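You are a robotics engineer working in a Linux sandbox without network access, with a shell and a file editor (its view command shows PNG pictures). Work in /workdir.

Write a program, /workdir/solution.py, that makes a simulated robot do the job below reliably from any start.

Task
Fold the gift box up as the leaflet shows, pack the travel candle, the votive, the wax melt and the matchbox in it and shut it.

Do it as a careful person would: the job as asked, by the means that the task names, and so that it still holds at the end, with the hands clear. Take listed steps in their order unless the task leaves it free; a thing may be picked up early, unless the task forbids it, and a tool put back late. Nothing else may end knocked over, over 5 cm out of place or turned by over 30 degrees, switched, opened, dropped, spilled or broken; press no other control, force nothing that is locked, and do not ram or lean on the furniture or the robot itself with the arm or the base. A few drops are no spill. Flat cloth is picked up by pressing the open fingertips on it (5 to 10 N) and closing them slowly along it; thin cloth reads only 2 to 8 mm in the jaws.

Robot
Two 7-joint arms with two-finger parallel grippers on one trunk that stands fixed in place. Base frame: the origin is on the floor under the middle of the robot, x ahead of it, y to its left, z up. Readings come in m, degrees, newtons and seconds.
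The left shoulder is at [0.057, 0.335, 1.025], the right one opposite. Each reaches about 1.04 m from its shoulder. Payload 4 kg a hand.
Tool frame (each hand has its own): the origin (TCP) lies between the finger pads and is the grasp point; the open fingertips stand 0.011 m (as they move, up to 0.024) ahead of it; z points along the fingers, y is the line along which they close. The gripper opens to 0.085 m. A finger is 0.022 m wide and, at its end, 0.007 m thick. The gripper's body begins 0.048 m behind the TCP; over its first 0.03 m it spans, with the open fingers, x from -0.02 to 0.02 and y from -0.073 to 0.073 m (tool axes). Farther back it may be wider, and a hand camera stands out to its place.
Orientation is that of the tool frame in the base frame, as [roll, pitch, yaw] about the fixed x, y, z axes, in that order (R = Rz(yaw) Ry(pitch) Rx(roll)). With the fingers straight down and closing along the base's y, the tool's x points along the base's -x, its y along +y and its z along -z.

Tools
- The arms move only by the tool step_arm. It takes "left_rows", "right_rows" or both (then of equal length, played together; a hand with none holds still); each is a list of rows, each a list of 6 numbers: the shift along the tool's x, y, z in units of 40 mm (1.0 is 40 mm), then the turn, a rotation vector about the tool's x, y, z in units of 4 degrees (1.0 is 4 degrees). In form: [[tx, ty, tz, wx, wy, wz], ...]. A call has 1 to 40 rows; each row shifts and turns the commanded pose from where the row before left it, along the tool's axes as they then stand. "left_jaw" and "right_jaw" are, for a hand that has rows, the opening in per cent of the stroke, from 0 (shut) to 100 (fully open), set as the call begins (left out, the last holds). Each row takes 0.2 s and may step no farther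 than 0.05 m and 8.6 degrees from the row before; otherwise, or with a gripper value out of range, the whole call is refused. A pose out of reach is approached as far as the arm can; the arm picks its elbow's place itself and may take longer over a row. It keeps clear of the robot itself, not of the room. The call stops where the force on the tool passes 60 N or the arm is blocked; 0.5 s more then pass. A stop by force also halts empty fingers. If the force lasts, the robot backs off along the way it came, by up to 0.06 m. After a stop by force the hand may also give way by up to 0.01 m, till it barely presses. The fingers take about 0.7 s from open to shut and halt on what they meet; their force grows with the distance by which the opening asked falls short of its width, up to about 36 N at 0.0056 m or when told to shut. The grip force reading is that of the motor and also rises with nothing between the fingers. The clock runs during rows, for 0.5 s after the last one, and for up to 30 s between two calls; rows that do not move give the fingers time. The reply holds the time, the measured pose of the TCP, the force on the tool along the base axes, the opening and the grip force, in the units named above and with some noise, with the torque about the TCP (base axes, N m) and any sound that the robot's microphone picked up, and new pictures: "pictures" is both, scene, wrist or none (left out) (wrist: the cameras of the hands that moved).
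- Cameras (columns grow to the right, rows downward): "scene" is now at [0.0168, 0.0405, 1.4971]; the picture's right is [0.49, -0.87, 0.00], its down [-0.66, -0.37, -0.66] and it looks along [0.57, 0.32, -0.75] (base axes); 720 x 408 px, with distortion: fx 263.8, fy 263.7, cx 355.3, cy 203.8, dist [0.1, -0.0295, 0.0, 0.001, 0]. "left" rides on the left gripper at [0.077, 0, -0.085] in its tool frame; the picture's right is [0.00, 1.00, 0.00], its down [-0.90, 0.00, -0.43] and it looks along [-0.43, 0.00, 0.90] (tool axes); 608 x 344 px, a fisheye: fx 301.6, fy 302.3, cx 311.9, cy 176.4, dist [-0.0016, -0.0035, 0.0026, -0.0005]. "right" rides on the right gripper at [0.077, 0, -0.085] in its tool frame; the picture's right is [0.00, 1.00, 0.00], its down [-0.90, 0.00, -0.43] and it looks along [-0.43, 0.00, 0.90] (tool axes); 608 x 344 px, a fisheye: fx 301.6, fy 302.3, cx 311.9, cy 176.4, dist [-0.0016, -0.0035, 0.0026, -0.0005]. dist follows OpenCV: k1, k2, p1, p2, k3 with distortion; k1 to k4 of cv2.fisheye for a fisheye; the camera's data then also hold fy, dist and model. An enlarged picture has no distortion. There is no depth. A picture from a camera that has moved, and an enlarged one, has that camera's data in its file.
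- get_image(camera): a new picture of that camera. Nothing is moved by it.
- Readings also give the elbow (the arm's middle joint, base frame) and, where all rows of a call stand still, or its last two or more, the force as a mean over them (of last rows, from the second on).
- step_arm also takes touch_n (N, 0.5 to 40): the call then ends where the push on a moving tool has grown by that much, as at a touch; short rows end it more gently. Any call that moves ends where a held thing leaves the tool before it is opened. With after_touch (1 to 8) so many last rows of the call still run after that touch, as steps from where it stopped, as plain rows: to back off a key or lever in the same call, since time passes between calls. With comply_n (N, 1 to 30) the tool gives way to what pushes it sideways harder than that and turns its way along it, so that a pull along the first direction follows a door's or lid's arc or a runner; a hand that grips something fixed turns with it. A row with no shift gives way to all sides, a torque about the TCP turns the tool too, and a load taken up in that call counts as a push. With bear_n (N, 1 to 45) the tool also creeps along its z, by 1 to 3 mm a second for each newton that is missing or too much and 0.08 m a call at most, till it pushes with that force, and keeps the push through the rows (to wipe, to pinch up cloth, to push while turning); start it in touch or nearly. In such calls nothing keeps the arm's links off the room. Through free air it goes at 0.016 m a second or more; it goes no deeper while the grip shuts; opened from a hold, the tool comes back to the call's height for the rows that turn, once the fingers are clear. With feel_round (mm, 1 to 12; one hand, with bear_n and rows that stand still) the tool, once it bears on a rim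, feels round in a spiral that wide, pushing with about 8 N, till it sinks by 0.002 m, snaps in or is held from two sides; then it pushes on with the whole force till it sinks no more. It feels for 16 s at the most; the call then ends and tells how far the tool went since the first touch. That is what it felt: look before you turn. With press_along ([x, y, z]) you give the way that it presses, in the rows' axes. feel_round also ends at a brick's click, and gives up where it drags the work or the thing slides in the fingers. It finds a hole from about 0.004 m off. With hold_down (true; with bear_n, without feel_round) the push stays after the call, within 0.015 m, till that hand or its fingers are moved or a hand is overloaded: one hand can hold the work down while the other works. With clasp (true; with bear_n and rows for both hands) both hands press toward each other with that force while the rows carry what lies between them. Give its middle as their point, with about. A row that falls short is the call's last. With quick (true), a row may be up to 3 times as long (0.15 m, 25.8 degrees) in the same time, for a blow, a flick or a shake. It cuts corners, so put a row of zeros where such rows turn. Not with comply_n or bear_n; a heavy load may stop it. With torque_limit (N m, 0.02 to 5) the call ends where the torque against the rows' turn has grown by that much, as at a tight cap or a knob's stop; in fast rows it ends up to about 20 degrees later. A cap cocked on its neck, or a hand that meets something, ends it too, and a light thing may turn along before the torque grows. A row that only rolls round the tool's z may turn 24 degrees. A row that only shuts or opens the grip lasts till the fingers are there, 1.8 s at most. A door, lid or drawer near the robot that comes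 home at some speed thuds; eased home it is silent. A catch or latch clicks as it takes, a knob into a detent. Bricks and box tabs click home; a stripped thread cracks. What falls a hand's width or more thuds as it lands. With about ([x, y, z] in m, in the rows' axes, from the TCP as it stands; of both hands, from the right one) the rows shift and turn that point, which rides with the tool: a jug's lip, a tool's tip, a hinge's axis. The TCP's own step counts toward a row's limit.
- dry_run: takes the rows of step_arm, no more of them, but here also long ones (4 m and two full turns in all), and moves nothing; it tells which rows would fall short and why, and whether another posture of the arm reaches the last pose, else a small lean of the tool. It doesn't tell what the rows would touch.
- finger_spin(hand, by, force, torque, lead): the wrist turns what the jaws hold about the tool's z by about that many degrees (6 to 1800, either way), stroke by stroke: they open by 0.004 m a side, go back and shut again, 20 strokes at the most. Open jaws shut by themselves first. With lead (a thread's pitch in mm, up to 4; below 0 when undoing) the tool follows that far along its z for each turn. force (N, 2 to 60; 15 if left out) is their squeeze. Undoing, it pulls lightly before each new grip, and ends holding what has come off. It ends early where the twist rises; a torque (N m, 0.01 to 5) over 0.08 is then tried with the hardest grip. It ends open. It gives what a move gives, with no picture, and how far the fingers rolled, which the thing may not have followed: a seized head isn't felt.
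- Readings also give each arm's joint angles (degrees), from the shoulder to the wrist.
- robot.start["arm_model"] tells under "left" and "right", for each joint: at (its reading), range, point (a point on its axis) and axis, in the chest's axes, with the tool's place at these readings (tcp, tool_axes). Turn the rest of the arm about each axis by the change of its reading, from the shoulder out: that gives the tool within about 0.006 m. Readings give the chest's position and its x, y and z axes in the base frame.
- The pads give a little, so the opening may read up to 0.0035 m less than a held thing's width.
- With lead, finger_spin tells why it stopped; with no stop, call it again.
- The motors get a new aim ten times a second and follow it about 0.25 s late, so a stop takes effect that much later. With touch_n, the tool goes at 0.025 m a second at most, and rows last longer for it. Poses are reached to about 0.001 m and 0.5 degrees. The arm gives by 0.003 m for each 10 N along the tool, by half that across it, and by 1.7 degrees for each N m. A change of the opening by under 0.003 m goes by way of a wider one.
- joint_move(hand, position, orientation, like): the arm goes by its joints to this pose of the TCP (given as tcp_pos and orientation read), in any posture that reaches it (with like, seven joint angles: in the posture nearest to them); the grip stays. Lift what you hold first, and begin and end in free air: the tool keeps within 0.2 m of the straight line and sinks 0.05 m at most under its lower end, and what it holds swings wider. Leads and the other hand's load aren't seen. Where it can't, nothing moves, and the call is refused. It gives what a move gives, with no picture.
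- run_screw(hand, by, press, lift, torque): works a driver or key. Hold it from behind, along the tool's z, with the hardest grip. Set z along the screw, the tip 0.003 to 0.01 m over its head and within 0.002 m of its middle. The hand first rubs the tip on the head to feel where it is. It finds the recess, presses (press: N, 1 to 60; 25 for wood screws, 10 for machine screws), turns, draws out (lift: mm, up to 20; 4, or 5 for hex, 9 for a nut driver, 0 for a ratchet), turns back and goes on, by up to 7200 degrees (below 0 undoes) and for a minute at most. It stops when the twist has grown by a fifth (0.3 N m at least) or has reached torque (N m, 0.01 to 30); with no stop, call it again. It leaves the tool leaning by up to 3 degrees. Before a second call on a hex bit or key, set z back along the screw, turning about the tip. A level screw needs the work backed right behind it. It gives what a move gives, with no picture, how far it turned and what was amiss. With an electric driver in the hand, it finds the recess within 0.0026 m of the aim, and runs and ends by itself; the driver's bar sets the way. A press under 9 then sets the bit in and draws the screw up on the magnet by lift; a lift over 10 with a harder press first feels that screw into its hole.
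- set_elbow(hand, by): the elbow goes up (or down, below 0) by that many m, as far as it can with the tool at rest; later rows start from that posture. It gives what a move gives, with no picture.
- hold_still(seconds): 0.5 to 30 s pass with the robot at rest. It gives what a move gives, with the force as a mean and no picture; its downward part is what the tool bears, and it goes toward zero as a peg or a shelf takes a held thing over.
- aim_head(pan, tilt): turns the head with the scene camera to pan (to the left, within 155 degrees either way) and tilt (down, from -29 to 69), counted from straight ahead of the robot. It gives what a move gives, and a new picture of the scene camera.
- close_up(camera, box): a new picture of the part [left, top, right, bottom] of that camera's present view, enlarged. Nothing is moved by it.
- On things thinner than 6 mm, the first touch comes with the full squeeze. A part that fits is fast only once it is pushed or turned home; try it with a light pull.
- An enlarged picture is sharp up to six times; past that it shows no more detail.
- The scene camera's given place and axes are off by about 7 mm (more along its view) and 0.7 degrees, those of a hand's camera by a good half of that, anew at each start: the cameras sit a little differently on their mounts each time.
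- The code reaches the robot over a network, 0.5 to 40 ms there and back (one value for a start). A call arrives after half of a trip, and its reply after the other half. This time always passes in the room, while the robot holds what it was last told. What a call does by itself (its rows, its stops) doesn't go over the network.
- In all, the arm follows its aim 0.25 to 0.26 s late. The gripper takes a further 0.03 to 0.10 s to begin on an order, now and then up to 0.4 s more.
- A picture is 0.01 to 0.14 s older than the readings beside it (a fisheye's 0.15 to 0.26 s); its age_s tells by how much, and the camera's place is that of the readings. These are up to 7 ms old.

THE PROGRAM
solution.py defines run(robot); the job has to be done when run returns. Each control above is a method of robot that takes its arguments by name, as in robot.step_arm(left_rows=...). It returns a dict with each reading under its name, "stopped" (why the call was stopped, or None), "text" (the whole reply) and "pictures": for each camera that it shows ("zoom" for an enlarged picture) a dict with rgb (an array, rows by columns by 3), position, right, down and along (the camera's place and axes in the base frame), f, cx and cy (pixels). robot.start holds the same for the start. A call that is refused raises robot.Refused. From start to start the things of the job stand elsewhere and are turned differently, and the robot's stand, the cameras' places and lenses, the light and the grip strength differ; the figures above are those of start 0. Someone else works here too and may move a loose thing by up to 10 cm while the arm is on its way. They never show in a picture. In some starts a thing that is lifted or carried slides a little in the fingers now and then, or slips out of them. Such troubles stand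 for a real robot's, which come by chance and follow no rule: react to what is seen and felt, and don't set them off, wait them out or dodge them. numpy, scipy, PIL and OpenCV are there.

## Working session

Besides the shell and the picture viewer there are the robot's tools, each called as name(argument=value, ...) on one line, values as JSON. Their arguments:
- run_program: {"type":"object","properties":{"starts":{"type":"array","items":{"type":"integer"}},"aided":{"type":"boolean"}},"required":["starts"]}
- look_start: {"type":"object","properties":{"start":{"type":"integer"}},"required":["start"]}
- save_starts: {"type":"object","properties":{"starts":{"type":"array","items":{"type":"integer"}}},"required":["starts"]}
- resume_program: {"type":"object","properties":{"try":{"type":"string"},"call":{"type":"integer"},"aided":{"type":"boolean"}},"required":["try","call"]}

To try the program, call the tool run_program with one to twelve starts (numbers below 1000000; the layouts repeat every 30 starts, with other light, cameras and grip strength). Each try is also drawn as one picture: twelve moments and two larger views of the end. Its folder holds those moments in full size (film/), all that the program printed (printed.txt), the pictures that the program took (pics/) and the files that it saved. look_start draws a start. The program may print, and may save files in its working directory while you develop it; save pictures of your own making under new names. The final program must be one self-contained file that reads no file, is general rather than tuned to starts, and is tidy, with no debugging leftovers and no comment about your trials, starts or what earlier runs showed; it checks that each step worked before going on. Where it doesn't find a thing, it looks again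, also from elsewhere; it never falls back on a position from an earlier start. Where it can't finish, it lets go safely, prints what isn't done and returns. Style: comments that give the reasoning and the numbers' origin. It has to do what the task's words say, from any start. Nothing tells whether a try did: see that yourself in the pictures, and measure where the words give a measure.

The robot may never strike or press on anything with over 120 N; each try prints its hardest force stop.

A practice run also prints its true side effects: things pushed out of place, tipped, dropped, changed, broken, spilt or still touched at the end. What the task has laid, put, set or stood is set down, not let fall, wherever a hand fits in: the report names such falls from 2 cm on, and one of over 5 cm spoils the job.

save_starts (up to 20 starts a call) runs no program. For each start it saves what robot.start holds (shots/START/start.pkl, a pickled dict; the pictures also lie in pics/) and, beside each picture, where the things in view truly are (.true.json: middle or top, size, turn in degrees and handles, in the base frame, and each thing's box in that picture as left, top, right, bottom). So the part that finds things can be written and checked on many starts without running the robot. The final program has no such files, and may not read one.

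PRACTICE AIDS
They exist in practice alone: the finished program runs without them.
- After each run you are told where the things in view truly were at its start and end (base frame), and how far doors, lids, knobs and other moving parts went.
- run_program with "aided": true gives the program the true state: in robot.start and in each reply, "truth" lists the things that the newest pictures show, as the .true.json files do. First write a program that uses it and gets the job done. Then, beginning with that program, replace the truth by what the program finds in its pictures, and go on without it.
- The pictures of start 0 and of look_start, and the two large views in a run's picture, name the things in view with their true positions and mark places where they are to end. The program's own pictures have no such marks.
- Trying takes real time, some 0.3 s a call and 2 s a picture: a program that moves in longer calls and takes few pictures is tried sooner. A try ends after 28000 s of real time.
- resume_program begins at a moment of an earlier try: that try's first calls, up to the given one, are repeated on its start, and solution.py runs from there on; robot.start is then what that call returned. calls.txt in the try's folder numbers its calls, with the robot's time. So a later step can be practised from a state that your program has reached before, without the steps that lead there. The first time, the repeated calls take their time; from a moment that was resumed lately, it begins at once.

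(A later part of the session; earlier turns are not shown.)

```bash
cd /workdir; cat src/10_*.py src/20_*.py src/50_*.py
```

```text
"""Fold the gift box as its leaflet shows, pack the four things in it and shut it.

Lengths are in mm, angles in degrees and forces in N; the robot's metres are converted where they
come in. One hand holds the card down while the other, with shut fingers, folds it. A model of the
card is fitted to the pictures before and after every fold, and a model of the arms picks the hand
and the postures that reach the work without touching anything else.
"""
import itertools
import re

import cv2
import numpy as np
from scipy import ndimage
from scipy.sparse.csgraph import dijkstra
from scipy.spatial import cKDTree
from scipy.spatial.distance import cdist
from scipy.spatial.transform import Rotation

HANDS = ("left", "right")
EX, EY, UP = np.eye(3)


class Failed(Exception):
    """A step that could not be done."""


class Blocked(Failed):
    """A move that the robot stopped, or could not finish."""


# ---------------------------------------------------------------------------------------------
# Geometry
# ---------------------------------------------------------------------------------------------

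def vec(*values):
    return np.array(values, float)


def wrap(angle):
    return (angle + 180) % 360 - 180


def other(hand):
    return HANDS[hand == "left"]


def azimuth(v):
    return np.degrees(np.arctan2(v[..., 1], v[..., 0]))


def toward(angle):
    """The level unit vector with this azimuth."""
    a = np.radians(angle)
    return np.stack([np.cos(a), np.sin(a), 0 * a], -1)


def turn(rotation_vector):
    return Rotation.from_rotvec(np.radians(rotation_vector)).as_matrix()


def turn_about(axis, angle):
    return turn(np.multiply.outer(angle, axis))


def placed(frame, points):
    """Points given in a level frame (x, y, z, yaw), in the base frame."""
    return np.asarray(points, float) @ turn_about(UP, frame[3]).T + frame[:3]


def local(frame, points):
    return (np.asarray(points, float) - frame[:3]) @ turn_about(UP, frame[3])


def along_outline(corners, spacing):
    """Points evenly spread along a closed polygon."""
    points = []
    for a, b in zip(corners, np.roll(corners, -1, 0)):
        n = max(1, round(np.linalg.norm(b - a) / spacing))
        points.append(a + np.outer((np.arange(n) + 0.5) / n, b - a))
    return np.vstack(points)


# A stance is a hand's pose as six numbers: the fingertips' place; the lean of the hand from the
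# upright, as a level vector in degrees; and the azimuth of its camera side. A straight line
# between two stances never takes the wrist the long way round.

def stance(tip, camera, tilt=0.0, lean=0.0):
    return np.r_[tip, tilt * toward(lean)[:2], camera].astype(float)


def stances(tips, camera, tilt=0.0, lean=0.0):
    return np.array([stance(tip, camera, tilt, lean) for tip in tips])


def moved(pose, shift):
    return pose + np.r_[shift, 0, 0, 0]


def stances_placed(frame, poses):
    out = np.array(poses, float)
    out[..., :3] = placed(frame, out[..., :3])
    out[..., 3:5] = out[..., 3:5] @ turn_about(UP, frame[3])[:2, :2].T
    out[..., 5] += frame[3]
    return out


def leaning(lean):
    return turn(np.stack([-lean[..., 1], lean[..., 0], 0 * lean[..., 0]], -1))


def tip_length(opening):
    """From the TCP to the fingertips: 11 mm when open, 24 when shut, on a 57.5 mm link's arc."""
    return np.sqrt(57.5 ** 2 - (opening / 2 - 5.7) ** 2) - 33


def tool_pose(pose, opening):
    """The TCP and the tool's axes of stances."""
    axes = leaning(pose[..., 3:5]) @ turn_about(UP, pose[..., 5]) * [1, -1, -1]
    return pose[..., :3] - axes[..., 2] * tip_length(opening), axes


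def stance_of(tcp, axes, opening):
    z = axes[:, 2]
    lean = np.degrees(np.arccos(np.clip(-z[2], -1, 1))) * toward(azimuth(-z))[:2]
    return np.r_[tcp + z * tip_length(opening), lean, azimuth(leaning(lean).T @ axes[:, 0])]


def step_counts(way, step, turn_step):
    """How many steps of at most this size each leg of a way takes."""
    legs = np.diff(way, axis=0)
    steps = np.maximum(np.linalg.norm(legs[:, :3], axis=1) / step,
                       np.linalg.norm(legs[:, 3:], axis=1) / turn_step)
    return np.maximum(1, np.ceil(steps - 1e-6)).astype(int)


def subdivided(way, counts):
    """The stances after each step, without the first."""
    return np.vstack([np.linspace(a, b, n + 1)[1:] for a, b, n in zip(way, way[1:], counts)])


def sampled(way, step=25, turn_step=10):
    way = np.array(way, float)
    if len(way) == 1:
        return way
    return np.vstack([way[:1], subdivided(way, step_counts(way, step, turn_step))])


# ---------------------------------------------------------------------------------------------
# The arms: reach and bulk
# ---------------------------------------------------------------------------------------------

# Link lengths from robot.start["arm_model"]. The right arm is the left one's mirror image.
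SHOULDER = vec(60, 335, 1025)
UPPER_ARM, FOREARM, WRIST_TO_TCP = 421.0, 314.5, 309.5
MIRROR = {"left": vec(1, 1, 1), "right": vec(1, -1, 1)}
# The joints' ranges, less 10 to 20 degrees at the stops, at the straight elbow and at the
# straight wrist: near those the controller swings the elbow out.
JOINT_LOW = vec(-120, 8, -165, 20, -165, 16, -163)
JOINT_HIGH = vec(120, 115, 165, 138, 165, 112, 163)

# The hand as spheres (x, y, z, radius) in the tool frame, measured in the scene camera's close-ups.
HAND_BODY = np.array([
    (0, 0, -75, 37), (0, 0, -110, 42), (0, 0, -150, 48), (0, 0, -195, 48), (0, 0, -240, 50),
    (-30, 0, -100, 28), (79, 0, -94, 26), (50, 0, -105, 24), (48, 25, -150, 34),
    (48, -25, -150, 34)], float)
FINGER_SPHERES = 4  # the first spheres of an arm, which are meant to touch the work


def hand_spheres(opening):
    half, tip = opening / 2, tip_length(opening)
    links = [(half + 3, tip - 12, 11), (half + 3, tip - 30, 13), (0.6 * half + 18, -34, 18),
             (0.3 * half + 39, -58, 22), (40, -80, 22)]
    fingers = [(0, side * y, z, radius) for y, z, radius in links for side in (1, -1)]
    return np.vstack([fingers, HAND_BODY])


def joint_angles(hand, tcp, axes):
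    """The joints and the elbow's place for tool poses, with the elbow up as the controller has it."""
    mirror = MIRROR[hand]
    axes = axes * np.outer(mirror, mirror)
    wrist = tcp * mirror - axes[:, :, 2] * WRIST_TO_TCP
    span = np.linalg.norm(wrist - SHOULDER, axis=1, keepdims=True)
    out = (wrist - SHOULDER) / span
    up = UP - out * out[:, 2:]
    foot = np.minimum((UPPER_ARM ** 2 - FOREARM ** 2 + span ** 2) / (2 * span), UPPER_ARM)
    rise = np.sqrt(np.maximum(UPPER_ARM ** 2 - foot ** 2, 0))
    elbow = SHOULDER + out * foot + up / np.linalg.norm(up, axis=1, keepdims=True) * rise
    angles, link_axes = [], np.eye(3)[None]
    for link in (elbow - SHOULDER, wrist - elbow, axes[:, :, 2]):
        d = (link[:, None] @ link_axes)[:, 0]
        roll = azimuth(d)
        bend = np.degrees(np.arctan2(np.hypot(d[:, 0], d[:, 1]), d[:, 2]))
        link_axes = link_axes @ turn_about(UP, roll) @ turn_about(EY, bend)
        angles += [roll, bend]
    angles.append(wrap(azimuth((axes[:, None, :, 0] @ link_axes)[:, 0]) - 180))
    return np.stack(angles, 1), elbow * mirror


def arm_spheres(hand, tcp, axes, opening, elbow):
    """Spheres round the hand, forearm and upper arm, for each of the tool poses."""
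    hand_model = hand_spheres(opening)
    wrist = tcp - axes[:, :, 2] * WRIST_TO_TCP
    shoulder = SHOULDER * MIRROR[hand]
    links = [wrist + t * (elbow - wrist) for t in np.linspace(0, 1, 6)]
    links += [elbow + t * (shoulder - elbow) for t in (0.2, 0.4, 0.6)]
    centres = np.concatenate([tcp[:, None] + hand_model[:, :3] @ axes.transpose(0, 2, 1),
                              np.stack(links, 1)], 1)
    # The links are 92 mm thick; the rest allows for the elbow's own choice of place.
    radii = np.r_[hand_model[:, 3], 58, 58, 60, 63, 66, 70, 64, 58, 56]
    return np.concatenate([centres, np.broadcast_to(radii[:, None], (len(tcp), len(radii), 1))], 2)


def postures(hand, poses, opening=0.0):
    """For stances: the degrees to spare in the tightest joint, the spheres and the joints."""
    tcp, axes = tool_pose(np.atleast_2d(poses), opening)
    joints, elbow = joint_angles(hand, tcp, axes)
    spare = np.minimum(joints - JOINT_LOW, JOINT_HIGH - joints).min(1)
    return spare, arm_spheres(hand, tcp, axes, opening, elbow), joints


def unwound(hand, pose, last_joint=None):
    """The same stance, with the camera's azimuth counted as the wrist's last joint turns."""
    tcp, axes = tool_pose(pose[None], 0)
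    if last_joint is None:
        last_joint = joint_angles(hand, tcp, axes)[0][0, 6]
    wrist = tcp[0] - axes[0, :, 2] * WRIST_TO_TCP
    near = azimuth(wrist - SHOULDER * MIRROR[hand]) - last_joint * MIRROR[hand][1]
    return np.r_[pose[:5], near + wrap(pose[5] - near)]


def sphere_gap(spheres, others):
    """For each set of spheres, the least gap to the other spheres."""
    others = others.reshape(-1, 4)
    gaps = (cdist(spheres[..., :3].reshape(-1, 3), others[:, :3]) - others[:, 3]).min(1)
    return (gaps.reshape(spheres.shape[:-1]) - spheres[..., 3]).min(-1)


def point_gap(spheres, tree):
    """For each set of spheres, the least gap to a cloud of points; wide gaps count as 60 mm."""
    distance = tree.query(spheres[..., :3], distance_upper_bound=130)[0]
    return np.minimum(distance - spheres[..., 3], 60).min(-1)


# ---------------------------------------------------------------------------------------------
# Moving the arms
# ---------------------------------------------------------------------------------------------

STROKE = 85.0
ROW_SHIFT, ROW_TURN, ROWS_PER_CALL = 40.0, 4.0, 40  # step_arm's units and its longest call
# A row may go 50 mm and 8.6 degrees; a leaning hand's rows come out up to a sixth over their stances'.
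FAST_STEP, FAST_TURN = 42.0, 7.2
AMPLE, HOPELESS = 16.0, -100.0  # margins beyond which more, or less, makes no difference


class Arms:
    """Sends ways of stances to the robot and keeps track of the poses that it aims at."""

    def __init__(self, robot):
        self.robot = robot
        self.reading = robot.start
        self.opening = {hand: min(self.width(hand), STROKE) for hand in HANDS}
        self.aim = {hand: self.measured(hand) for hand in HANDS}

    def measured(self, hand):
        axes = Rotation.from_euler("xyz", self.reading[f"{hand}_orientation"], degrees=True).as_matrix()
        return vec(*self.reading[f"{hand}_tcp_pos"]) * 1000, axes

    def width(self, hand):
        return self.reading[f"{hand}_gripper_width"] * 1000

    def force(self, hand):
        return vec(*self.reading.get(f"{hand}_mean force", self.reading[f"{hand}_wrist_force"]))

    def joints(self, hand):
        return vec(*self.reading[f"{hand}_joint angles"])

    def elbow(self, hand):
        return vec(*self.reading[f"{hand}_elbow"]) * 1000

    def tip(self, hand):
        tcp, axes = self.measured(hand)
        return tcp + axes[:, 2] * tip_length(self.width(hand))

    def spheres(self, hand):
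        tcp, axes = self.measured(hand)
        return arm_spheres(hand, tcp[None], axes[None], self.width(hand), self.elbow(hand)[None])[0]

    def stance(self, hand, opening=None):
        pose = stance_of(*self.aim[hand], self.opening[hand] if opening is None else opening)
        return unwound(hand, pose, self.joints(hand)[6])

    def resync(self, *hands):
        """Aim where the hands are. In free air this drops the offset that a push has left behind."""
        for hand in hands:
            self.aim[hand] = self.measured(hand)

    def move(self, ways, openings=None, step=30.0, wait=0, **options):
        """Play a list of stances for each hand given; True if a touch ended it early."""
        self.opening.update(openings or {})
        tracks = {}
        for hand, way in ways.items():
            way = np.vstack([self.stance(hand), way])
            way[1:, 5] += wrap(way[1, 5] - way[0, 5]) - (way[1, 5] - way[0, 5])
            tracks[hand] = subdivided(way, step_counts(way, step, FAST_TURN))
        count = max(map(len, tracks.values())) + wait
        tracks = {hand: track[np.minimum(np.arange(count), len(track) - 1)] for hand, track in tracks.items()}
        arguments = {f"{hand}_jaw": 100 * width / STROKE for hand, width in (openings or {}).items()}
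        for first in range(0, count, ROWS_PER_CALL):
            for hand, track in tracks.items():
                tcp, axes = tool_pose(track[first:first + ROWS_PER_CALL], self.opening[hand])
                back = np.concatenate([self.aim[hand][1][None], axes[:-1]]).transpose(0, 2, 1)
                shifts = (back @ np.diff(np.vstack([self.aim[hand][0], tcp]), axis=0)[:, :, None])[:, :, 0]
                turns = Rotation.from_matrix(back @ axes).as_rotvec(degrees=True)
                arguments[f"{hand}_rows"] = np.hstack([shifts / ROW_SHIFT, turns / ROW_TURN]).round(6).tolist()
                self.aim[hand] = (tcp[-1], axes[-1])
            self.reading = self.robot.step_arm(**arguments, **options)
            stopped = self.reading["stopped"] or ""
            if stopped or "out of reach" in self.reading["text"]:
                self.resync(*ways)
                if "touch_n" in options and "changed" in stopped:
                    return True
                if "held thing left" not in stopped:
                    raise Blocked(stopped or "a pose was out of reach")
                # Card that was only pressed counts as held too. The way is clear either way, and
                # whoever carries a thing checks the grip at its end.
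                row = min(first + int(re.search(r"row (\d+)", stopped).group(1)), count - 1)
                return self.move({hand: track[row:] for hand, track in tracks.items()}, step=step + 3, **options)
            if "bear_n" in options:  # a bearing tool creeps by itself, so only its reading tells where it is
                self.aim.update({hand: (self.measured(hand)[0], self.aim[hand][1]) for hand in ways})
        return False

    def go(self, hand, way, opening=None, **options):
        return self.move({hand: way}, None if opening is None else {hand: opening}, **options)

    def shift(self, hand, by, opening=None, **options):
        return self.go(hand, moved(self.stance(hand, opening), by), opening, **options)

    def grip(self, hand, opening, wait=3):
        self.shift(hand, 0 * UP, opening, wait=wait)

    def touch(self, hand, by, force=3):
        """Go slowly until something is felt; False if nothing was."""
        return self.shift(hand, by, step=2, touch_n=force)

    def bear(self, hand, direction, force, by=0 * UP, **options):
        """Push that hard in a direction of the base frame."""
        along = (direction @ self.aim[hand][1]).tolist()
        self.shift(hand, by, bear_n=force, press_along=along, **options)

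    def press(self, hand, force, **options):
        """Push straight down. A loaded arm swings out from its shoulder, so the tool is sent inward too."""
        along = 0.34 * toward(azimuth(SHOULDER * MIRROR[hand] - self.tip(hand))) - UP
        self.bear(hand, along / np.linalg.norm(along), force / np.linalg.norm(along), **options)

    def lift(self, hand, by=55):
        """Go up by that much. After a push the first part of the way only unloads the arm, so it may take two goes."""
        height = self.tip(hand)[2] + by
        for _ in range(2):
            if self.tip(hand)[2] < height - 6:
                self.shift(hand, UP * (height - self.tip(hand)[2]), step=20)
                self.resync(hand)

    def level_elbow(self, hand, tolerance=90):
        """Bring the elbow back up if it has swung away from where the plans expect it."""
        tcp, axes = self.measured(hand)
        expected = joint_angles(hand, tcp[None], axes[None])[1][0]
        if np.linalg.norm(expected - self.elbow(hand)) > tolerance:
            self.reading = self.robot.set_elbow(hand=hand, by=0.3)
            self.resync(hand)

    def take_planned_posture(self, hand):
        """Go by the joints to the posture that the plans expect. The robot counts the first joint the other way."""
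        tcp, axes = self.measured(hand)
        like = joint_angles(hand, tcp[None], axes[None])[0][0] * (-1, 1, 1, 1, 1, 1, 1)
        self.reading = self.robot.joint_move(hand=hand, position=(tcp / 1000).tolist(), like=like.tolist(),
                                             orientation=list(self.reading[f"{hand}_orientation"]))
        self.resync(hand)


def way_through(poses, is_clear):
    """A way from the first stance to the second by any of the others. Legs are tested only when needed."""
    rows = np.maximum(cdist(poses[:, :3], poses[:, :3]) / FAST_STEP, cdist(poses[:, 3:], poses[:, 3:]) / FAST_TURN)
    cost = rows ** 2 + 0.1  # short legs between clear stances are the likeliest to be clear
    passed = set()
    for _ in range(150):
        before, path = dijkstra(cost, indices=1, return_predecessors=True)[1], [0]
        while path[-1] > 1 or len(path) == 1:
            path.append(before[path[-1]])
        if path[-1] != 1:
            return None
        for leg in set(zip(path, path[1:])) - passed:
            if is_clear(poses[list(leg)]):
                passed.add(leg)
            else:
                cost[leg] = cost[leg[::-1]] = np.inf
        if passed.issuperset(zip(path, path[1:])):
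            way = [0]
            while way[-1] != 1:
                way.append(next(i for i in path[::-1] if (way[-1], i) in passed or is_clear(poses[[way[-1], i]])))
            return poses[way]
    return None


class Planner:
    """Finds postures and ways that keep the arms off each other and off what is on the table."""

    def __init__(self, arms, table, points):
        self.arms, self.table = arms, table
        self.points = points
        self.tree = cKDTree(points)

    def including(self, *points):
        return Planner(self.arms, self.table, np.vstack([self.points, *points]))

    def room_gap(self, spheres):
        bulk = spheres[..., FINGER_SPHERES:, :]
        return np.minimum(point_gap(spheres, self.tree), (bulk[..., 2] - bulk[..., 3]).min(-1) - self.table)

    def clearance_test(self, hand, ends, opening, others, load):
        """A test for stances: are they in reach and 10 mm from everything, or near an end of the way that isn't?"""
        def margins(poses):
            spare, spheres, joints = postures(hand, poses, opening)
            gaps = [spare + 16, joints[:, 5] - 14, self.room_gap(spheres), sphere_gap(spheres, others) - 8]
            if load is not None:
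                gaps.append(self.tree.query(poses[:, None, :3] + load, distance_upper_bound=60)[0].min(1) + 6)
            return np.array(gaps)

        def test(poses):
            needed = (at_ends[:, None] + 0.15 * cdist(poses[:, :3], ends[:, :3])).min(2)
            return (margins(poses) >= np.minimum(needed, 12) - 2).all(0)

        at_ends = margins(ends)
        return test

    def route(self, hand, start, goal, opening, others, load=None):
        """A clear way: straight, over a height, or through seeded random stances. None if there is none."""
        ends = np.array([start, goal])
        test = self.clearance_test(hand, ends, opening, others, load)
        random = np.random.default_rng(0)
        # A load stays low if it can, so that it can't fall far.
        for height in (110, 200, 340) if load is None else (0, 110, 200):
            above = np.array([moved(pose, UP * max(self.table + height - pose[2], 0)) for pose in ends])
            for way in (ends, np.array([start, *above, goal])):
                if test(sampled(way)).all():
                    return way
            if load is not None or height > 300:
                scatter = (130, 130, 0, 25, 25, 40) if load is None else (130, 130, 0, 0, 0, 20)
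                poses = start + random.uniform(-0.3, 1.3, (500, 6)).clip(0, 1) * (goal - start)
                poses += random.normal(0, scatter, (500, 6)) * random.uniform(0, 1, (500, 1))
                poses[:, 2] = random.uniform(ends[:, 2].min(), above[:, 2].max(), 500)
                way = way_through(np.vstack([ends, above, poses[test(poses)][:200]]), lambda leg: test(sampled(leg)).all())
                if way is not None:
                    return way
        return None

    def parking_stance(self, hand, busy):
        """An upright stance on the arm's own side, well above the work and away from some spheres."""
        arms, side = self.arms, MIRROR[hand][1]
        poses = np.array([stance((x, y * side, self.table + z), 0)
                          for z in (220, 320) for x, y in ((400, 470), (280, 480), (340, 620), (200, 740))])
        spare, spheres, _ = postures(hand, poses)
        margins = np.min([4 * spare + 20, self.room_gap(spheres), sphere_gap(spheres, busy) - 40], 0)
        poses = poses[np.argsort(-np.minimum(margins, 40), kind="stable")]
        for pose in poses:
            if self.route(hand, arms.stance(hand), unwound(hand, pose), arms.opening[hand], arms.spheres(other(hand))) is not None:
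                return pose
        return poses[0]

    def park(self, hand):
        self.travel({hand: self.parking_stance(hand, self.arms.spheres(other(hand)))})

    def legs(self, order, openings, load):
        """The ways for moves made one after the other, or None if one of them isn't clear."""
        here = {hand: self.arms.stance(hand, openings[hand]) for hand in HANDS}
        bulk = {hand: self.arms.spheres(hand) for hand in HANDS}
        legs = []
        for hand, goal in order:
            goal = unwound(hand, goal)
            there = postures(hand, goal, openings[hand])[1][0]
            if sphere_gap(there, bulk[other(hand)]) < -5:
                return None
            way = self.route(hand, here[hand], goal, openings[hand], bulk[other(hand)], load.get(hand))
            if way is None:
                return None
            legs.append((hand, way))
            here[hand], bulk[hand] = goal, there
        return legs

    def can_overlap(self, legs, openings):
        """Whether two arms' ways stay apart when they are played together, row for row."""
        tracks = [sampled(way, FAST_STEP, FAST_TURN) for _, way in legs]
        rows = np.arange(max(map(len, tracks)))
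        a, b = (postures(hand, track[np.minimum(rows, len(track) - 1)], openings[hand])[1]
                for (hand, _), track in zip(legs, tracks))
        gaps = np.array([sphere_gap(one, two) for one, two in zip(a, b)])
        return gaps.min() >= min(25, gaps[0] - 1, gaps[-1] - 1)

    def orders(self, goals, stay):
        """The orders in which hands can go to their goals: directly, and then with arms stepping aside first."""
        direct = [list(order) for order in itertools.permutations(goals.items())]
        yield from direct
        busy = {hand: np.vstack([self.arms.spheres(hand), *postures(hand, goals.get(hand, self.arms.stance(hand)))[1]]) for hand in HANDS}
        parks = [(hand, self.parking_stance(hand, busy[other(hand)])) for hand in HANDS if hand not in stay]
        yield from (list(first) + order for count in (1, 2) for first in itertools.permutations(parks, count)
                    for order in direct if first[-1][0] != order[0][0])

    def unflip(self, hand):
        """Turn back a wrist that has passed through its straight position. It swings by up to 200 mm, so it does that high up."""
        arms = self.arms
        here = arms.stance(hand)
        rise = UP * max(self.table + 330 - here[2], 0)
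        ways = [[moved(here, rise / 3), moved(here, rise + vec(x, y, 0) * MIRROR[hand])] for x in (0, -80) for y in (0, 100, 200)]
        sweeps = [self.sweep(hand, way) for way in ways]
        arms.go(hand, ways[np.argmax([min(margin, sphere_gap(spheres, arms.spheres(other(hand))).min()) for margin, spheres in sweeps])])
        arms.take_planned_posture(hand)

    def travel(self, goals, openings=None, load=None, stay=()):
        """Take hands through free air to stances."""
        self.arms.resync(*goals)
        for hand in goals:
            if self.arms.joints(hand)[5] < 0 and not load:
                self.unflip(hand)
        widths = {**self.arms.opening, **(openings or {})}
        legs = next(filter(None, (self.legs(order, widths, load or {}) for order in self.orders(goals, stay))), None)
        if legs is None:
            raise Failed("found no free way for the arms")
        together = len(legs) == 2 and self.can_overlap(legs, widths)
        for group in [legs] if together else [[leg] for leg in legs]:
            ways = {hand: sampled(way, FAST_STEP, FAST_TURN)[1:] for hand, way in group}
            jaws = {hand: width for hand, width in (openings or {}).items() if hand in ways}
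            self.arms.move(ways, jaws, step=FAST_STEP + 3, wait=1)
            self.arms.resync(*ways)
            for hand in ways:
                self.arms.level_elbow(hand)

    def sweep(self, hand, way, opening=0.0):
        """The margin of a worker's way, and the spheres that it sweeps.

        A margin counts mm of clearance or half degrees at a joint, whichever are fewer.
        """
        spare, spheres, joints = postures(hand, sampled(way, 35, 25), opening)
        if spare.min() < -20 or np.abs(np.diff(joints[:, 6])).max(initial=0) > 180:
            return HOPELESS, spheres
        return min(2 * spare.min(), self.room_gap(spheres).min(), AMPLE), spheres

    def best_stance(self, hand, poses, busy, opening=0.0):
        """The margin and the best of some stances beside the spheres of the other arm."""
        spare, spheres, joints = postures(hand, poses, opening)
        # Of equally free stances: the most upright, which slips least, the nearest, and one with a well bent wrist.
        change = wrap(poses[:, 3:] - self.arms.stance(hand)[3:])
        effort = 0.08 * np.linalg.norm(poses[:, 3:5], axis=1) + 0.01 * np.linalg.norm(change, axis=1)
        effort += 0.3 * np.maximum(36 - joints[:, 5], 0)
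        margins = np.minimum(2 * spare, AMPLE)
        order = np.argsort(effort - margins)
        best, best_score = order[0], -np.inf
        for part in np.array_split(order, len(order) // 40 + 1):
            if margins[part[0]] - effort[part[0]] <= best_score:
                break
            gaps = np.minimum(self.room_gap(spheres[part]), sphere_gap(spheres[part], busy) - 5)
            margins[part] = np.minimum(margins[part], gaps)
            pick = part[np.argmax(margins[part] - effort[part])]
            if margins[pick] - effort[pick] > best_score:
                best, best_score = pick, margins[pick] - effort[pick]
        return margins[best], poses[best]
```

```bash
cd /workdir; cat src/70_*.py src/90_*.py; cat dev.py; cat B L
```

```text
# ---------------------------------------------------------------------------------------------
# Keeping track of the table, the box and the things
# ---------------------------------------------------------------------------------------------

USUAL_TABLE = 740.0  # only the first guess at its height; pictures and a touch correct it
TALLEST = 320.0  # until the table is mapped, the hands stay this high over it
# Stances that take the arms out of the scene camera's sight, tried in turn.
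OUT_OF_SIGHT = [{"left": (360, 600), "right": (150, -730)}, {"left": (150, 730), "right": (360, -600)}]


class Scene:
    """What the robot knows of the room, and the looking that keeps it up to date."""

    def __init__(self, robot, arms):
        self.robot, self.arms = robot, arms
        self.errors = {camera: np.zeros(6) for camera in (*HANDS, "scene")}
        self.card = self.ground = self.wide = None
        self.things, self.packed = {}, {}
        self.calibrated = []

    def view(self, camera, picture=None):
        if picture is None:
            picture = self.robot.get_image(camera=camera)["pictures"][camera]
        mount = np.eye(3) if camera == "scene" else self.arms.measured(camera)[1]
        blockers = [self.arms.spheres(hand) for hand in HANDS]
        return View(picture, camera, mount, self.errors[camera], np.vstack(blockers))

    def close_up(self, centre, half):
        """The scene camera's view of that many mm to either side of a point."""
        rows, columns = self.wide.labels.shape
        wide = min(self.wide.picture["f"] * half / np.linalg.norm(centre - self.wide.eye()) * 1.15, columns / 2)
        size = vec(wide, min(0.6 * wide, rows / 2))
        middle = self.wide.project(centre).clip(size, vec(columns, rows) - size)
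        box = np.r_[middle - size, middle + size].round().astype(int).tolist()
        return self.view("scene", self.robot.close_up(camera="scene", box=box)["pictures"]["zoom"])

    def planner(self, card=None, without=None):
        """A planner that avoids the fixed things, the loose ones but one, and the card if given."""
        things = [thing.points() for name, thing in {**self.things, **self.packed}.items() if name != without]
        return Planner(self.arms, self.card["z"], np.vstack([self.ground.points, *things] + ([card.points()] if card else [])))

    def survey(self):
        """Find the blank, the four things and the room that the table leaves."""
        pan, tilt = self.arms.reading["head pan, tilt"]
        table, doubt = (self.card["z"], 0.01) if self.card else (USUAL_TABLE, 20)
        planner = self.planner() if self.card else Planner(self.arms, table + TALLEST - 100, np.zeros((1, 3)))
        for parks, aside in zip(OUT_OF_SIGHT * 3, (0, 0, 35, -35, 70, -70)):
            planner.travel({hand: stance((x, y, table + TALLEST), np.sign(y) * 90) for hand, (x, y) in parks.items()})
            if aside:
                self.robot.aim_head(pan=pan + aside, tilt=min(tilt, 50))
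            self.wide = self.view("scene")
            self.card = find_blank(self.wide, table, doubt)
            if self.card is None:
                continue
            self.ground = TableMap(self.wide, self.card)
            self.things = {}
            if self.search_things(THINGS):
                self.ground.complete(self.things.values())
                return
        raise Failed("could not find the blank" if self.card is None else
                     "could not find the " + ", ".join(name for name in THINGS if name not in self.things))

    def search_things(self, names):
        """Look for things in close-ups all round the box; True if all were found."""
        middle, missing = self.card.points().mean(0) * (1, 1, 0) + UP * self.card["z"], list(names)
        for shift, half in [(0 * UP, 480)] + [(toward(angle) * 300, 330) for angle in range(0, 360, 60)]:
            view = self.close_up(middle + shift, half)
            for name in list(missing):
                thing = find_thing(view, name, self.ground, middle + shift, half + 70, 2.0)
                if thing:
                    self.things[name] = thing
                    missing.remove(name)
            if not missing:
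                return True
        return False

    def notice_moved_things(self, view):
        """Someone else may move a thing by up to 100 mm."""
        for name, known in self.things.items():
            thing = find_thing(view, name, self.ground, known.foot, 130, 2.0)
            if thing and np.linalg.norm(thing.foot - known.foot) > 20:
                self.things[name] = thing

    def calibrate(self, hand):
        """Fit a hand camera's mount, and the scene camera's, to views of the flat blank from three sides."""
        for _ in range(3):
            views = []
            heading = azimuth(self.card.frame()[:3] - SHOULDER * MIRROR[hand])
            planner = self.planner()
            for side, height in ((90, 200), (-90, 170), (0, 130)):
                middle = placed(self.card.frame(), (0, 40, height))
                poses = np.array([stance(middle - toward(heading) * back, heading + side, tilt, heading + 180)
                                  for back in range(30, 330, 30) for tilt in (0, 25)])
                margins = [planner.sweep(hand, [pose])[0] for pose in poses]
                planner.travel({hand: poses[np.argmax(np.minimum(margins, 6))]}, {hand: 0})
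                self.arms.grip(hand, 0, wait=1)
                views.append(self.view(hand))
            self.card = self.refound(views[-1:])
            if not self.calibrated:
                self.feel_height(hand)
            planner.park(hand)
            views.append(self.close_up(placed(self.card.frame(), (0, 50, 0)), 300))
            self.card = self.refound(views[-1:])
            # A view from before someone moved the blank would spoil the fit.
            if all(np.linalg.norm((self.refound([view]).frame() - self.card.frame())[:2]) < 35 for view in views):
                self.card, share, _ = fitted(self.card, views, dict(x=20, y=20, yaw=5), self.errors)
                if share > 0.8:
                    self.calibrated.append(hand)
                    return
                self.errors[hand][:] = self.errors["scene"][:] = 0
        raise Failed("the pictures of the blank do not agree")

    def feel_height(self, hand):
        """A touch on the blank gives the table's height."""
        arms, planner = self.arms, self.planner()
        spots = [spot for spot in placed(self.card.frame(), [(x, y, 30) for x in (-30, 30) for y in (-30, 20, 150)])
                 if self.ground.at(self.ground.room, spot) > 15]
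        poses = np.array([stance(spot, camera) for spot in spots for camera in range(0, 360, 45)])
        planner.travel({hand: planner.best_stance(hand, poses, arms.spheres(other(hand)))[1]})
        if not arms.touch(hand, -UP * 55):
            raise Failed("felt no table under the blank")
        self.card = self.card.changed({"z": arms.tip(hand)[2] - THICK})
        arms.lift(hand)

    def refound(self, views, trial=None):
        """The card, which may have been moved by a hand's width."""
        trial = trial or self.card
        card, share, _ = fitted(trial, views, dict(x=15, y=15, yaw=5))
        if share > 0.75:
            return card
        for reach, step in ((120, 15), (60, 8), (24, 4)):
            for name, scale in (("x", 1), ("y", 1), ("yaw", 0.4)):
                trial = scanned(trial, views, name, trial[name] + np.arange(-reach, reach + 1, step) * scale, 0)
        trial, trial_share, _ = fitted(trial, views, dict(x=15, y=15, yaw=8))
        return trial if trial_share > share + 0.15 else card

    def look(self, cameras, fold=None):
        """Fit the card to new pictures. If a fold has just been tried, its panels may stand at any angle."""
        middle = self.card.points().mean(0)
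        views = [self.close_up(middle, 330) if camera == "scene" else self.view(camera)
                 for camera in cameras if camera in (*self.calibrated, "scene")]
        card, share = self.refitted(self.card, views, fold)
        if share < 0.6:
            if "scene" not in cameras:
                views.append(self.close_up(middle, 330))
            card, share = max((card, share), self.refitted(self.refound(views, card), views, fold), key=lambda fit: fit[1])
        self.card = card
        for view in views:
            if view.camera == "scene":
                self.notice_moved_things(view)
        return share

    @staticmethod
    def refitted(card, views, fold):
        # Panels that stand free can give by a few degrees; flat ones lie on the table.
        spread = dict(x=6, y=6, yaw=3, **{name: 3 for name in PANELS if abs(card[name]) > 2})
        if fold:
            spread.update(dict.fromkeys(fold.result, 5))
            mishap = max(map(card.changed, fold.mishaps), key=lambda outcome: agreement(outcome, views))
            outcomes = [fitted(outcome, views, spread)[0] for outcome in (card.changed(fold.result), mishap)]
            card = max(outcomes, key=lambda outcome: agreement(outcome, views))
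            for name in fold.least:
                card = scanned(card, views, name, range(-40 * (name in EARS_IN), 125, 8), 5)
        return fitted(card, views, spread)[:2]
# ---------------------------------------------------------------------------------------------
# The job
# ---------------------------------------------------------------------------------------------

class Job:
    def __init__(self, robot):
        self.arms = Arms(robot)
        self.scene = Scene(robot, self.arms)
        self.handler, self.stager = Handler(self.scene), None
        # In the leaflet's order.
        self.folds = [side_crease(1), side_crease(-1), Ears(1), Ears(-1), Front(),
                      Back("raise the back wall", FLAP_EDGE - LID_HINGE, TRAY), LayBack(), flap_crease(), wing_crease(1), wing_crease(-1),
                      Back("stand the lid up again", FLAP_HINGE - LID_HINGE, {**LID_READY, "back": 9}), Shut()]

    def steps(self):
        return [self.find_things, self.prepare] + [self.fold_next] * (len(self.folds) - 1) + [self.pack_next] * len(SLOTS) + [self.fold_next]

    def left_to_do(self):
        folds = [fold.task for fold in self.folds]
        return folds[:-1] + [f"pack the {name}" for name in SLOTS if name not in self.scene.packed] + folds[-1:]

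    def find_things(self):
        """A first look and touch correct the scene camera; the second look then maps the table truly."""
        scene = self.scene
        scene.survey()
        scene.calibrate(min(HANDS, key=lambda hand: np.linalg.norm(scene.card.frame()[:3] - SHOULDER * MIRROR[hand])))
        scene.survey()
        self.stager = Stager(scene, self.handler)

    def prepare(self):
        self.choose_side()
        self.stager.stage(self.folds)
        self.scene.calibrate(other(self.scene.calibrated[0]))

    def choose_side(self):
        """Of a left and a right fold, the one that is in better reach comes first."""
        pair = self.folds[:2]
        if len({fold.task.replace("left", "right") for fold in pair}) == 1:
            self.folds[:2] = sorted(pair, key=lambda fold: -min(self.stager.margin(self.scene.card.frame(), fold), GOOD_MARGIN))

    def pack_next(self):
        if not self.scene.packed:
            self.stager.stage(self.folds)
        self.handler.pack(next(name for name in SLOTS if name not in self.scene.packed))

    def take_hold(self, fold, caution):
        """Hold the card down for a fold, with the working hand over its start."""
        scene, arms = self.scene, self.arms
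        for attempt in range(5):
            self.stager.stage(self.folds)
            planned = fold.frame(scene.card)
            _, hand, camera, hold = fold.plan(scene.planner(), planned, caution)
            if hand is None:
                break
            holder, over = other(hand), np.r_[hold[:2], planned[2] + HOVER, hold[3:]]
            scene.planner(scene.card).travel({holder: over, hand: stances_placed(planned, fold.ways[camera][0])}, dict.fromkeys(HANDS, 0))
            for each in HANDS:
                arms.level_elbow(each, 25)
            scene.look([*HANDS, "scene"])
            frame = fold.frame(scene.card)
            if np.linalg.norm(frame[:2] - planned[:2]) > 12 or abs(wrap(frame[3] - planned[3])) > 6:
                continue
            hold = stances_placed(vec(*frame[:3], frame[3] - planned[3]), moved(hold, -planned[:3]))
            arms.go(holder, [moved(hold, UP * 45), moved(hold, UP * 10)], step=20)
            arms.touch(holder, -UP * 16)
            arms.press(holder, fold.force, wait=6, hold_down=True)
            worker, before = Worker(scene, hand, frame, camera), scene.card
            # A last look tells whether the box was moved meanwhile. One camera alone may err by 5 mm.
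            scene.card = fold.held(before)
            if attempt > 2 or scene.look([hand]) < 0.7 or np.linalg.norm(fold.frame(scene.card)[:2] - frame[:2]) < 12:
                scene.card = before
                return worker
            worker.release()
            scene.card = scene.card.changed({"base": 0})
        raise Failed("the arms can't both reach the box")

    def fold_next(self):
        self.choose_side()
        scene, fold = self.scene, self.folds[0]
        trouble, caution = "the card did not stay folded", 0.0
        for _ in range(4):
            worker = self.take_hold(fold, caution)
            try:
                fold.work(worker)
                worker.relax()
                worker.release()
            except Blocked as stop:
                trouble = stop
                self.withdraw()
                caution += 15
            scene.look([*HANDS, "scene"], fold)
            if fold.done(scene.card):
                del self.folds[0]
                return
        raise Failed(trouble)

    def attempt(self, step):
        """Do a step. If an arm is stopped on the way, see where everything is and begin the step again."""
        for tries_left in (2, 1, 0):
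            try:
                return step()
            except (Blocked, self.arms.robot.Refused):
                if not tries_left or self.stager is None:
                    raise
            self.withdraw()
            self.scene.look([*HANDS, "scene"])
            for name in SLOTS.keys() - self.scene.things.keys() - self.scene.packed.keys():
                self.handler.find_again(name, HANDS[0])

    def withdraw(self):
        """Set down whatever is held, let go and take both hands up."""
        arms = self.arms
        for hand in HANDS * 2:  # one arm may have to wait until the other is out of its way
            try:
                arms.resync(hand)
                if arms.width(hand) > max(arms.opening[hand] + 2, 25):
                    arms.touch(hand, -UP * 200)
                if arms.width(hand) > THICK / 2 and (arms.width(hand) > arms.opening[hand] + 1 or arms.opening[hand] < 12):
                    arms.grip(hand, min(arms.width(hand) + 14, STROKE))
                if self.scene.card:
                    arms.lift(hand, self.scene.card["z"] + 130 - arms.tip(hand)[2])
            except (Failed, arms.robot.Refused) as trouble:
                print(f"The {hand} hand could not withdraw: {trouble}")


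def run(robot):
    job = Job(robot)
    try:
        for step in job.steps():
            job.attempt(step)
    except (Failed, robot.Refused) as trouble:
        print(f"Stopped: {trouble}. Not done: {'; '.join(job.left_to_do())}.")
    job.withdraw()


import builtins, pickle, time, traceback, zlib, base64, os
np.set_printoptions(suppress=True, precision=1, linewidth=200)
def log(*a):
    with open('log.txt','a') as f: builtins.print(f'[{ROBOT.n} {ROBOT.time:.0f}s]' if ROBOT else '',*a,file=f)
ROBOT=None
TRUE_NAME={'front wall':'front','wall top':'top','inner wall':'inner','back wall':'back','lid flap':'flap','left lid wing':'left wing','right lid wing':'right wing'}
TRUTH={}
def note(r):
    tr=r.get('truth') or []
    if isinstance(tr,dict): tr=tr.get('things',tr)
    fresh={t['name']:t for t in tr}; TRUTH.update(fresh); return fresh
def true_values(T):
    v={TRUE_NAME.get(n[9:],n[9:]):t['now'] for n,t in T.items() if 'now' in t and n.startswith('gift box')}
    b=T.get('gift box')
    if b: v.update(x=b['centre'][0]*1000,y=b['centre'][1]*1000,z=740.,yaw=b['yaw'],base=-b['tilt'])
    return v
def abbr(n): return n if ' ' not in n else ''.join(w[0] for w in n.split()).upper()
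def short(v): return ' '.join(f"{abbr(n)}={a:.0f}" for n,a in v.items())
def versus(card):
    t=true_values(TRUTH); out=[]
    if 'x' in t: out.append(f"at {card.frame()[[0,1,3]].round()} err {local(card.frame(),(t['x'],t['y'],740))[:2]} {wrap(t['yaw']-card['yaw']):.1f}")
    else: out.append(f"at {card.frame()}")
    out+=[f"{abbr(n)}={card[n]:.0f}"+(f"/{t[n]:.0f}" if n in t and abs(t[n]-card[n])>2.5 else '') for n in PANELS if abs(card[n])>2 or abs(t.get(n,0))>2]
    return ' '.join(out)
VIEWS=[]
def spy(robot):
    class R:
        def __getattr__(s,n):
            f=getattr(robot,n)
            if not callable(f) or n=='Refused': return f
            def call(**k):
                r=f(**k); s.n+=1; s.fresh=note(r) or s.fresh; s.time=r.get('time',s.time)
                for l in r['text'].split('\n'):
                    if l.startswith('heard') or 'out of reach' in l and n!='set_elbow': log('   ',l[:150])
                if n in('set_elbow','joint_move'): log('    '+n,k['hand'])
                for h in HANDS:
                    if f'{h}_joint angles' in r and (r[f'{h}_joint angles'][5]<0)!=s.flip[h]: s.flip[h]^=True; log('    FLIP',h,r[f'{h}_joint angles'],[f.name for f in traceback.extract_stack()][-6:-1])
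                if r.get('stopped') and 'changed' not in r['stopped']: log('    STOP',r['stopped'][:150])
                return r
            return call
    r=R(); r.n=0; r.flip=dict.fromkeys(HANDS,False); r.fresh=note(robot.start); r.time=robot.start['time']; return r
_view=Scene.view
def view(self,camera,picture=None):
    v=_view(self,camera,picture); P=dict(v.picture); P['rgb']=cv2.imencode('.png',np.asarray(P['rgb']))[1]
    VIEWS.append(dict(n=self.robot.n,cam=camera,pic=P,mount=v.mount,error=v.error.copy(),bulk=np.vstack([self.arms.spheres(h) for h in HANDS]),truth=dict(TRUTH),fresh=list(self.robot.fresh),card=self.card and dict(self.card.values)))
    return v
Scene.view=view
def hook(cls,name,after):
    f=getattr(cls,name)
    def g(self,*a,**k):
        t=time.process_time(); r=f(self,*a,**k); after(self,r,time.process_time()-t,*a,**k); return r
    setattr(cls,name,g)
def things_text(sc):
    return ' '.join(f"{abbr(n)}{(vec(*TRUTH[n]['centre'])*1000-t.foot)[:2] if n in TRUTH else t.foot[:2]}" for n,t in sc.things.items())
hook(Scene,'look',lambda s,r,t,cams,changed=None:log(f"  look{len(cams)}{' preview' if len(cams)==3 and not changed and r>.7 else ''} {r:.2f}",versus(s.card)))
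hook(Scene,'survey',lambda s,r,t:log(f"  survey {t:.1f}s",versus(s.card),things_text(s)))
hook(Scene,'calibrate',lambda s,r,t,h:log(f"  calib {r} {t:.1f}s",versus(s.card)))
hook(Stager,'working_place',lambda s,r,t,f:log(f"  stageplan {t:.1f}s goal",r,[round(s.margin(r,x)) for x in f]))
hook(Handler,'pick',lambda s,r,t,name,hand,*a:log(f"  pick {name} {hand}",r and (r[0].foot,name in TRUTH and (vec(*TRUTH[name]['centre'])*1000-r[0].foot)[:2],r[1][3:]),round(s.arms.width(hand),1)))
hook(Handler,'set_down',lambda s,r,t,hand,thing,grasp,foot,turned:log(f"  set_down {thing.name} {foot} high {r}"))
hook(Handler,'find_again',lambda s,r,t,name,hand:log(f"  find_again {name}",things_text(s.scene)))
hook(Job,'take_hold',lambda s,r,t,fold,c:log(f"  hold {t:.1f}s worker {r.hand} cam {r.camera} margin {LAST[0]:.0f} holder",local(r.frame(),s.arms.tip(other(r.hand))),s.arms.stance(other(r.hand))[3:],s.arms.force(other(r.hand))))
LAST=[0]
hook(Fold,'plan',lambda s,r,t,*a:LAST.__setitem__(0,r[0]))
def state(job):
    sc=job.scene; w=sc.wide; g=dict(sc.ground.__dict__); g.pop('view'); grid=g.pop('grid')
    return zlib.compress(pickle.dumps(dict(errors=sc.errors,card=sc.card.values,folds=[f.task for f in job.folds],calibrated=sc.calibrated,opening=job.arms.opening,ground=g,reading={k:v for k,v in job.arms.reading.items() if k not in ("pictures","truth")},
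        things={n:(t.foot,t.heading) for n,t in sc.things.items()},packed={n:(t.foot,t.heading) for n,t in sc.packed.items()},
        wide={**w.picture,'rgb':cv2.imencode('.jpg',np.asarray(w.picture['rgb']))[1]})))
def restore(job,blob):
    d=pickle.loads(zlib.decompress(blob)); sc=job.scene
    sc.errors=d['errors']; sc.card=Card(d['card']); sc.errors={k:v[:6] for k,v in sc.errors.items()}; sc.calibrated=d.get('calibrated',[]); by={f.task:f for f in job.folds}; job.folds=[by[t] for t in d.get('folds',by)]; job.arms.opening=d['opening']; job.arms.resync(*HANDS)
    sc.things={n:Thing(n,*v) for n,v in d['things'].items()}; sc.packed={n:Thing(n,*v) for n,v in d['packed'].items()}
    sc.wide=View({**d['wide'],'rgb':cv2.imdecode(d['wide']['rgb'],1)},'scene',np.eye(3),sc.errors['scene'],np.zeros((0,4)))
    g=sc.ground=TableMap.__new__(TableMap); g.__dict__.update(d['ground']); g.view=sc.wide; g.grid=plane_grid(vec(500,-100,g.level),900,5.)
    job.stager=Stager(sc,job.handler)
RESUME=None; UNTIL=99; EXPERIMENT=None
def run(robot):
    global ROBOT
    robot=ROBOT=spy(robot); job=Job(robot); first=0; steps=job.steps()
    if RESUME: first,robot.n,blob=RESUME; restore(job,base64.b64decode(blob))
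    try:
        if EXPERIMENT: EXPERIMENT(job)
        else:
          for k,step in list(enumerate(steps))[first:UNTIL]:
            log('STEP',k,step.__name__,job.left_to_do()[0]); job.attempt(step)
            open(f'ck_{k+1:02d}_{robot.n}.bin','wb').write(state(job))
          log('ALL DONE')
    except Exception as e:
        log('FAILED',repr(e)[:150],' < '.join(f'{f.name}:{f.lineno}' for f in traceback.extract_tb(e.__traceback__)[::-1] if f.name!='g'))
        if job.scene.ground and job.scene.ground.points is not None: open(f'ck_99_{robot.n}.bin','wb').write(state(job))
    pickle.dump(VIEWS,open('views.pkl','wb'))
    if not EXPERIMENT: job.withdraw()
def tracer(job,names,cams=('zoom',)):
    """log the true state after every move"""
    sc,arms=job.scene,job.arms
    def trace(tag=''):
        seen={}
        for c in cams:
            sc.close_up(placed(sc.card.frame(),(0,30,30)),170) if c=='zoom' else sc.view(c)
            seen.update(ROBOT.fresh)
        t=true_values(TRUTH); f=true_values(seen); F=vec(t['x'],t['y'],740,t['yaw']); R=turn_about(UP,F[3])
        log(tag,' '.join(f"{h[0].upper()}{local(F,arms.tip(h))}F{(arms.force(h)@R).round()}" for h in HANDS if arms.tip(h)[2]<900),f"w{arms.width('left'):.0f},{arms.width('right'):.0f}",
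            ' '.join(f"{abbr(n)}={t[n]:.0f}"+'?'*(n not in f) for n in names if n in t),'box',local(sc.card.frame(),F[:3])[:2],round(wrap(F[3]-sc.card['yaw']),1))
    return trace
def traced(job,cls,names,cams=('zoom',),meth='work'):
    trace=tracer(job,names,cams); w=getattr(cls,meth); m=Arms.move
    def work(self,*a,**k):
        def move(s,*a,**k):
            r=m(s,*a,**k); fr=[f for f in traceback.extract_stack() if f.name not in('move','go','shift','g','bear','touch','grip','lift')][-1]; trace(f'{fr.name}:{fr.lineno}'); return r
        Arms.move=move
        try: return w(self,*a,**k)
        finally: Arms.move=m
    setattr(cls,meth,work)
#!/usr/bin/env python3
"""B [until=N] [from=RUN:STEP] [exp=file] -> builds solution.py for development"""
import sys,glob,base64
o=dict(a.split('=') for a in sys.argv[1:])
s=''.join(open(f).read().rstrip('\n')+'\n\n\n' for f in sorted(glob.glob('/workdir/src/*.py'))).rstrip('\n')+'\n'
if 'final' not in o:
    s+=open('/workdir/dev.py').read()
    if 'until' in o: s+=f"UNTIL={o['until']}\n"
    if 'exp' in o: s+=open('/workdir/'+o['exp']).read()
    if 'from' in o:
        r,k=o['from'].split(':'); f=glob.glob(f'/workdir/runs/{r}*/ck_{int(k):02d}_*.bin')[0]; n=int(o.get("call",f.split("_")[-1][:-4]))
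        s+=f"RESUME=({int(k)},{n},{base64.b64encode(open(f,'rb').read())!r})\n"; print(f.split('/')[-2],'call',n)
open('/workdir/solution.py','w').write(s); compile(s,'s','exec')
#!/bin/bash
# usage: L start [first step] [v] -> lines of the newest log of that start
d=$(ls -d /workdir/runs/*_start$1 | tail -1); echo $d
( if [ -n "$2" ] && grep -q "STEP $2 " $d/log.txt; then sed -n "/STEP $2 /,\$p" $d/log.txt; elif [ -n "$2" ] && [ "$2" != 0 ]; then tail -n 8 $d/log.txt; else cat $d/log.txt; fi ) | ( if [ "$3" = v ]; then cat; else grep -v "look1\|elbow\|preview"; fi ) | sed 's/array(//g;s/)//g;s/  */ /g;s/\[ /[/g;s/ \]/]/g;s/\.\([] ,]\)/\1/g' | cut -c1-330; tail -n 3 $d/printed.txt
```

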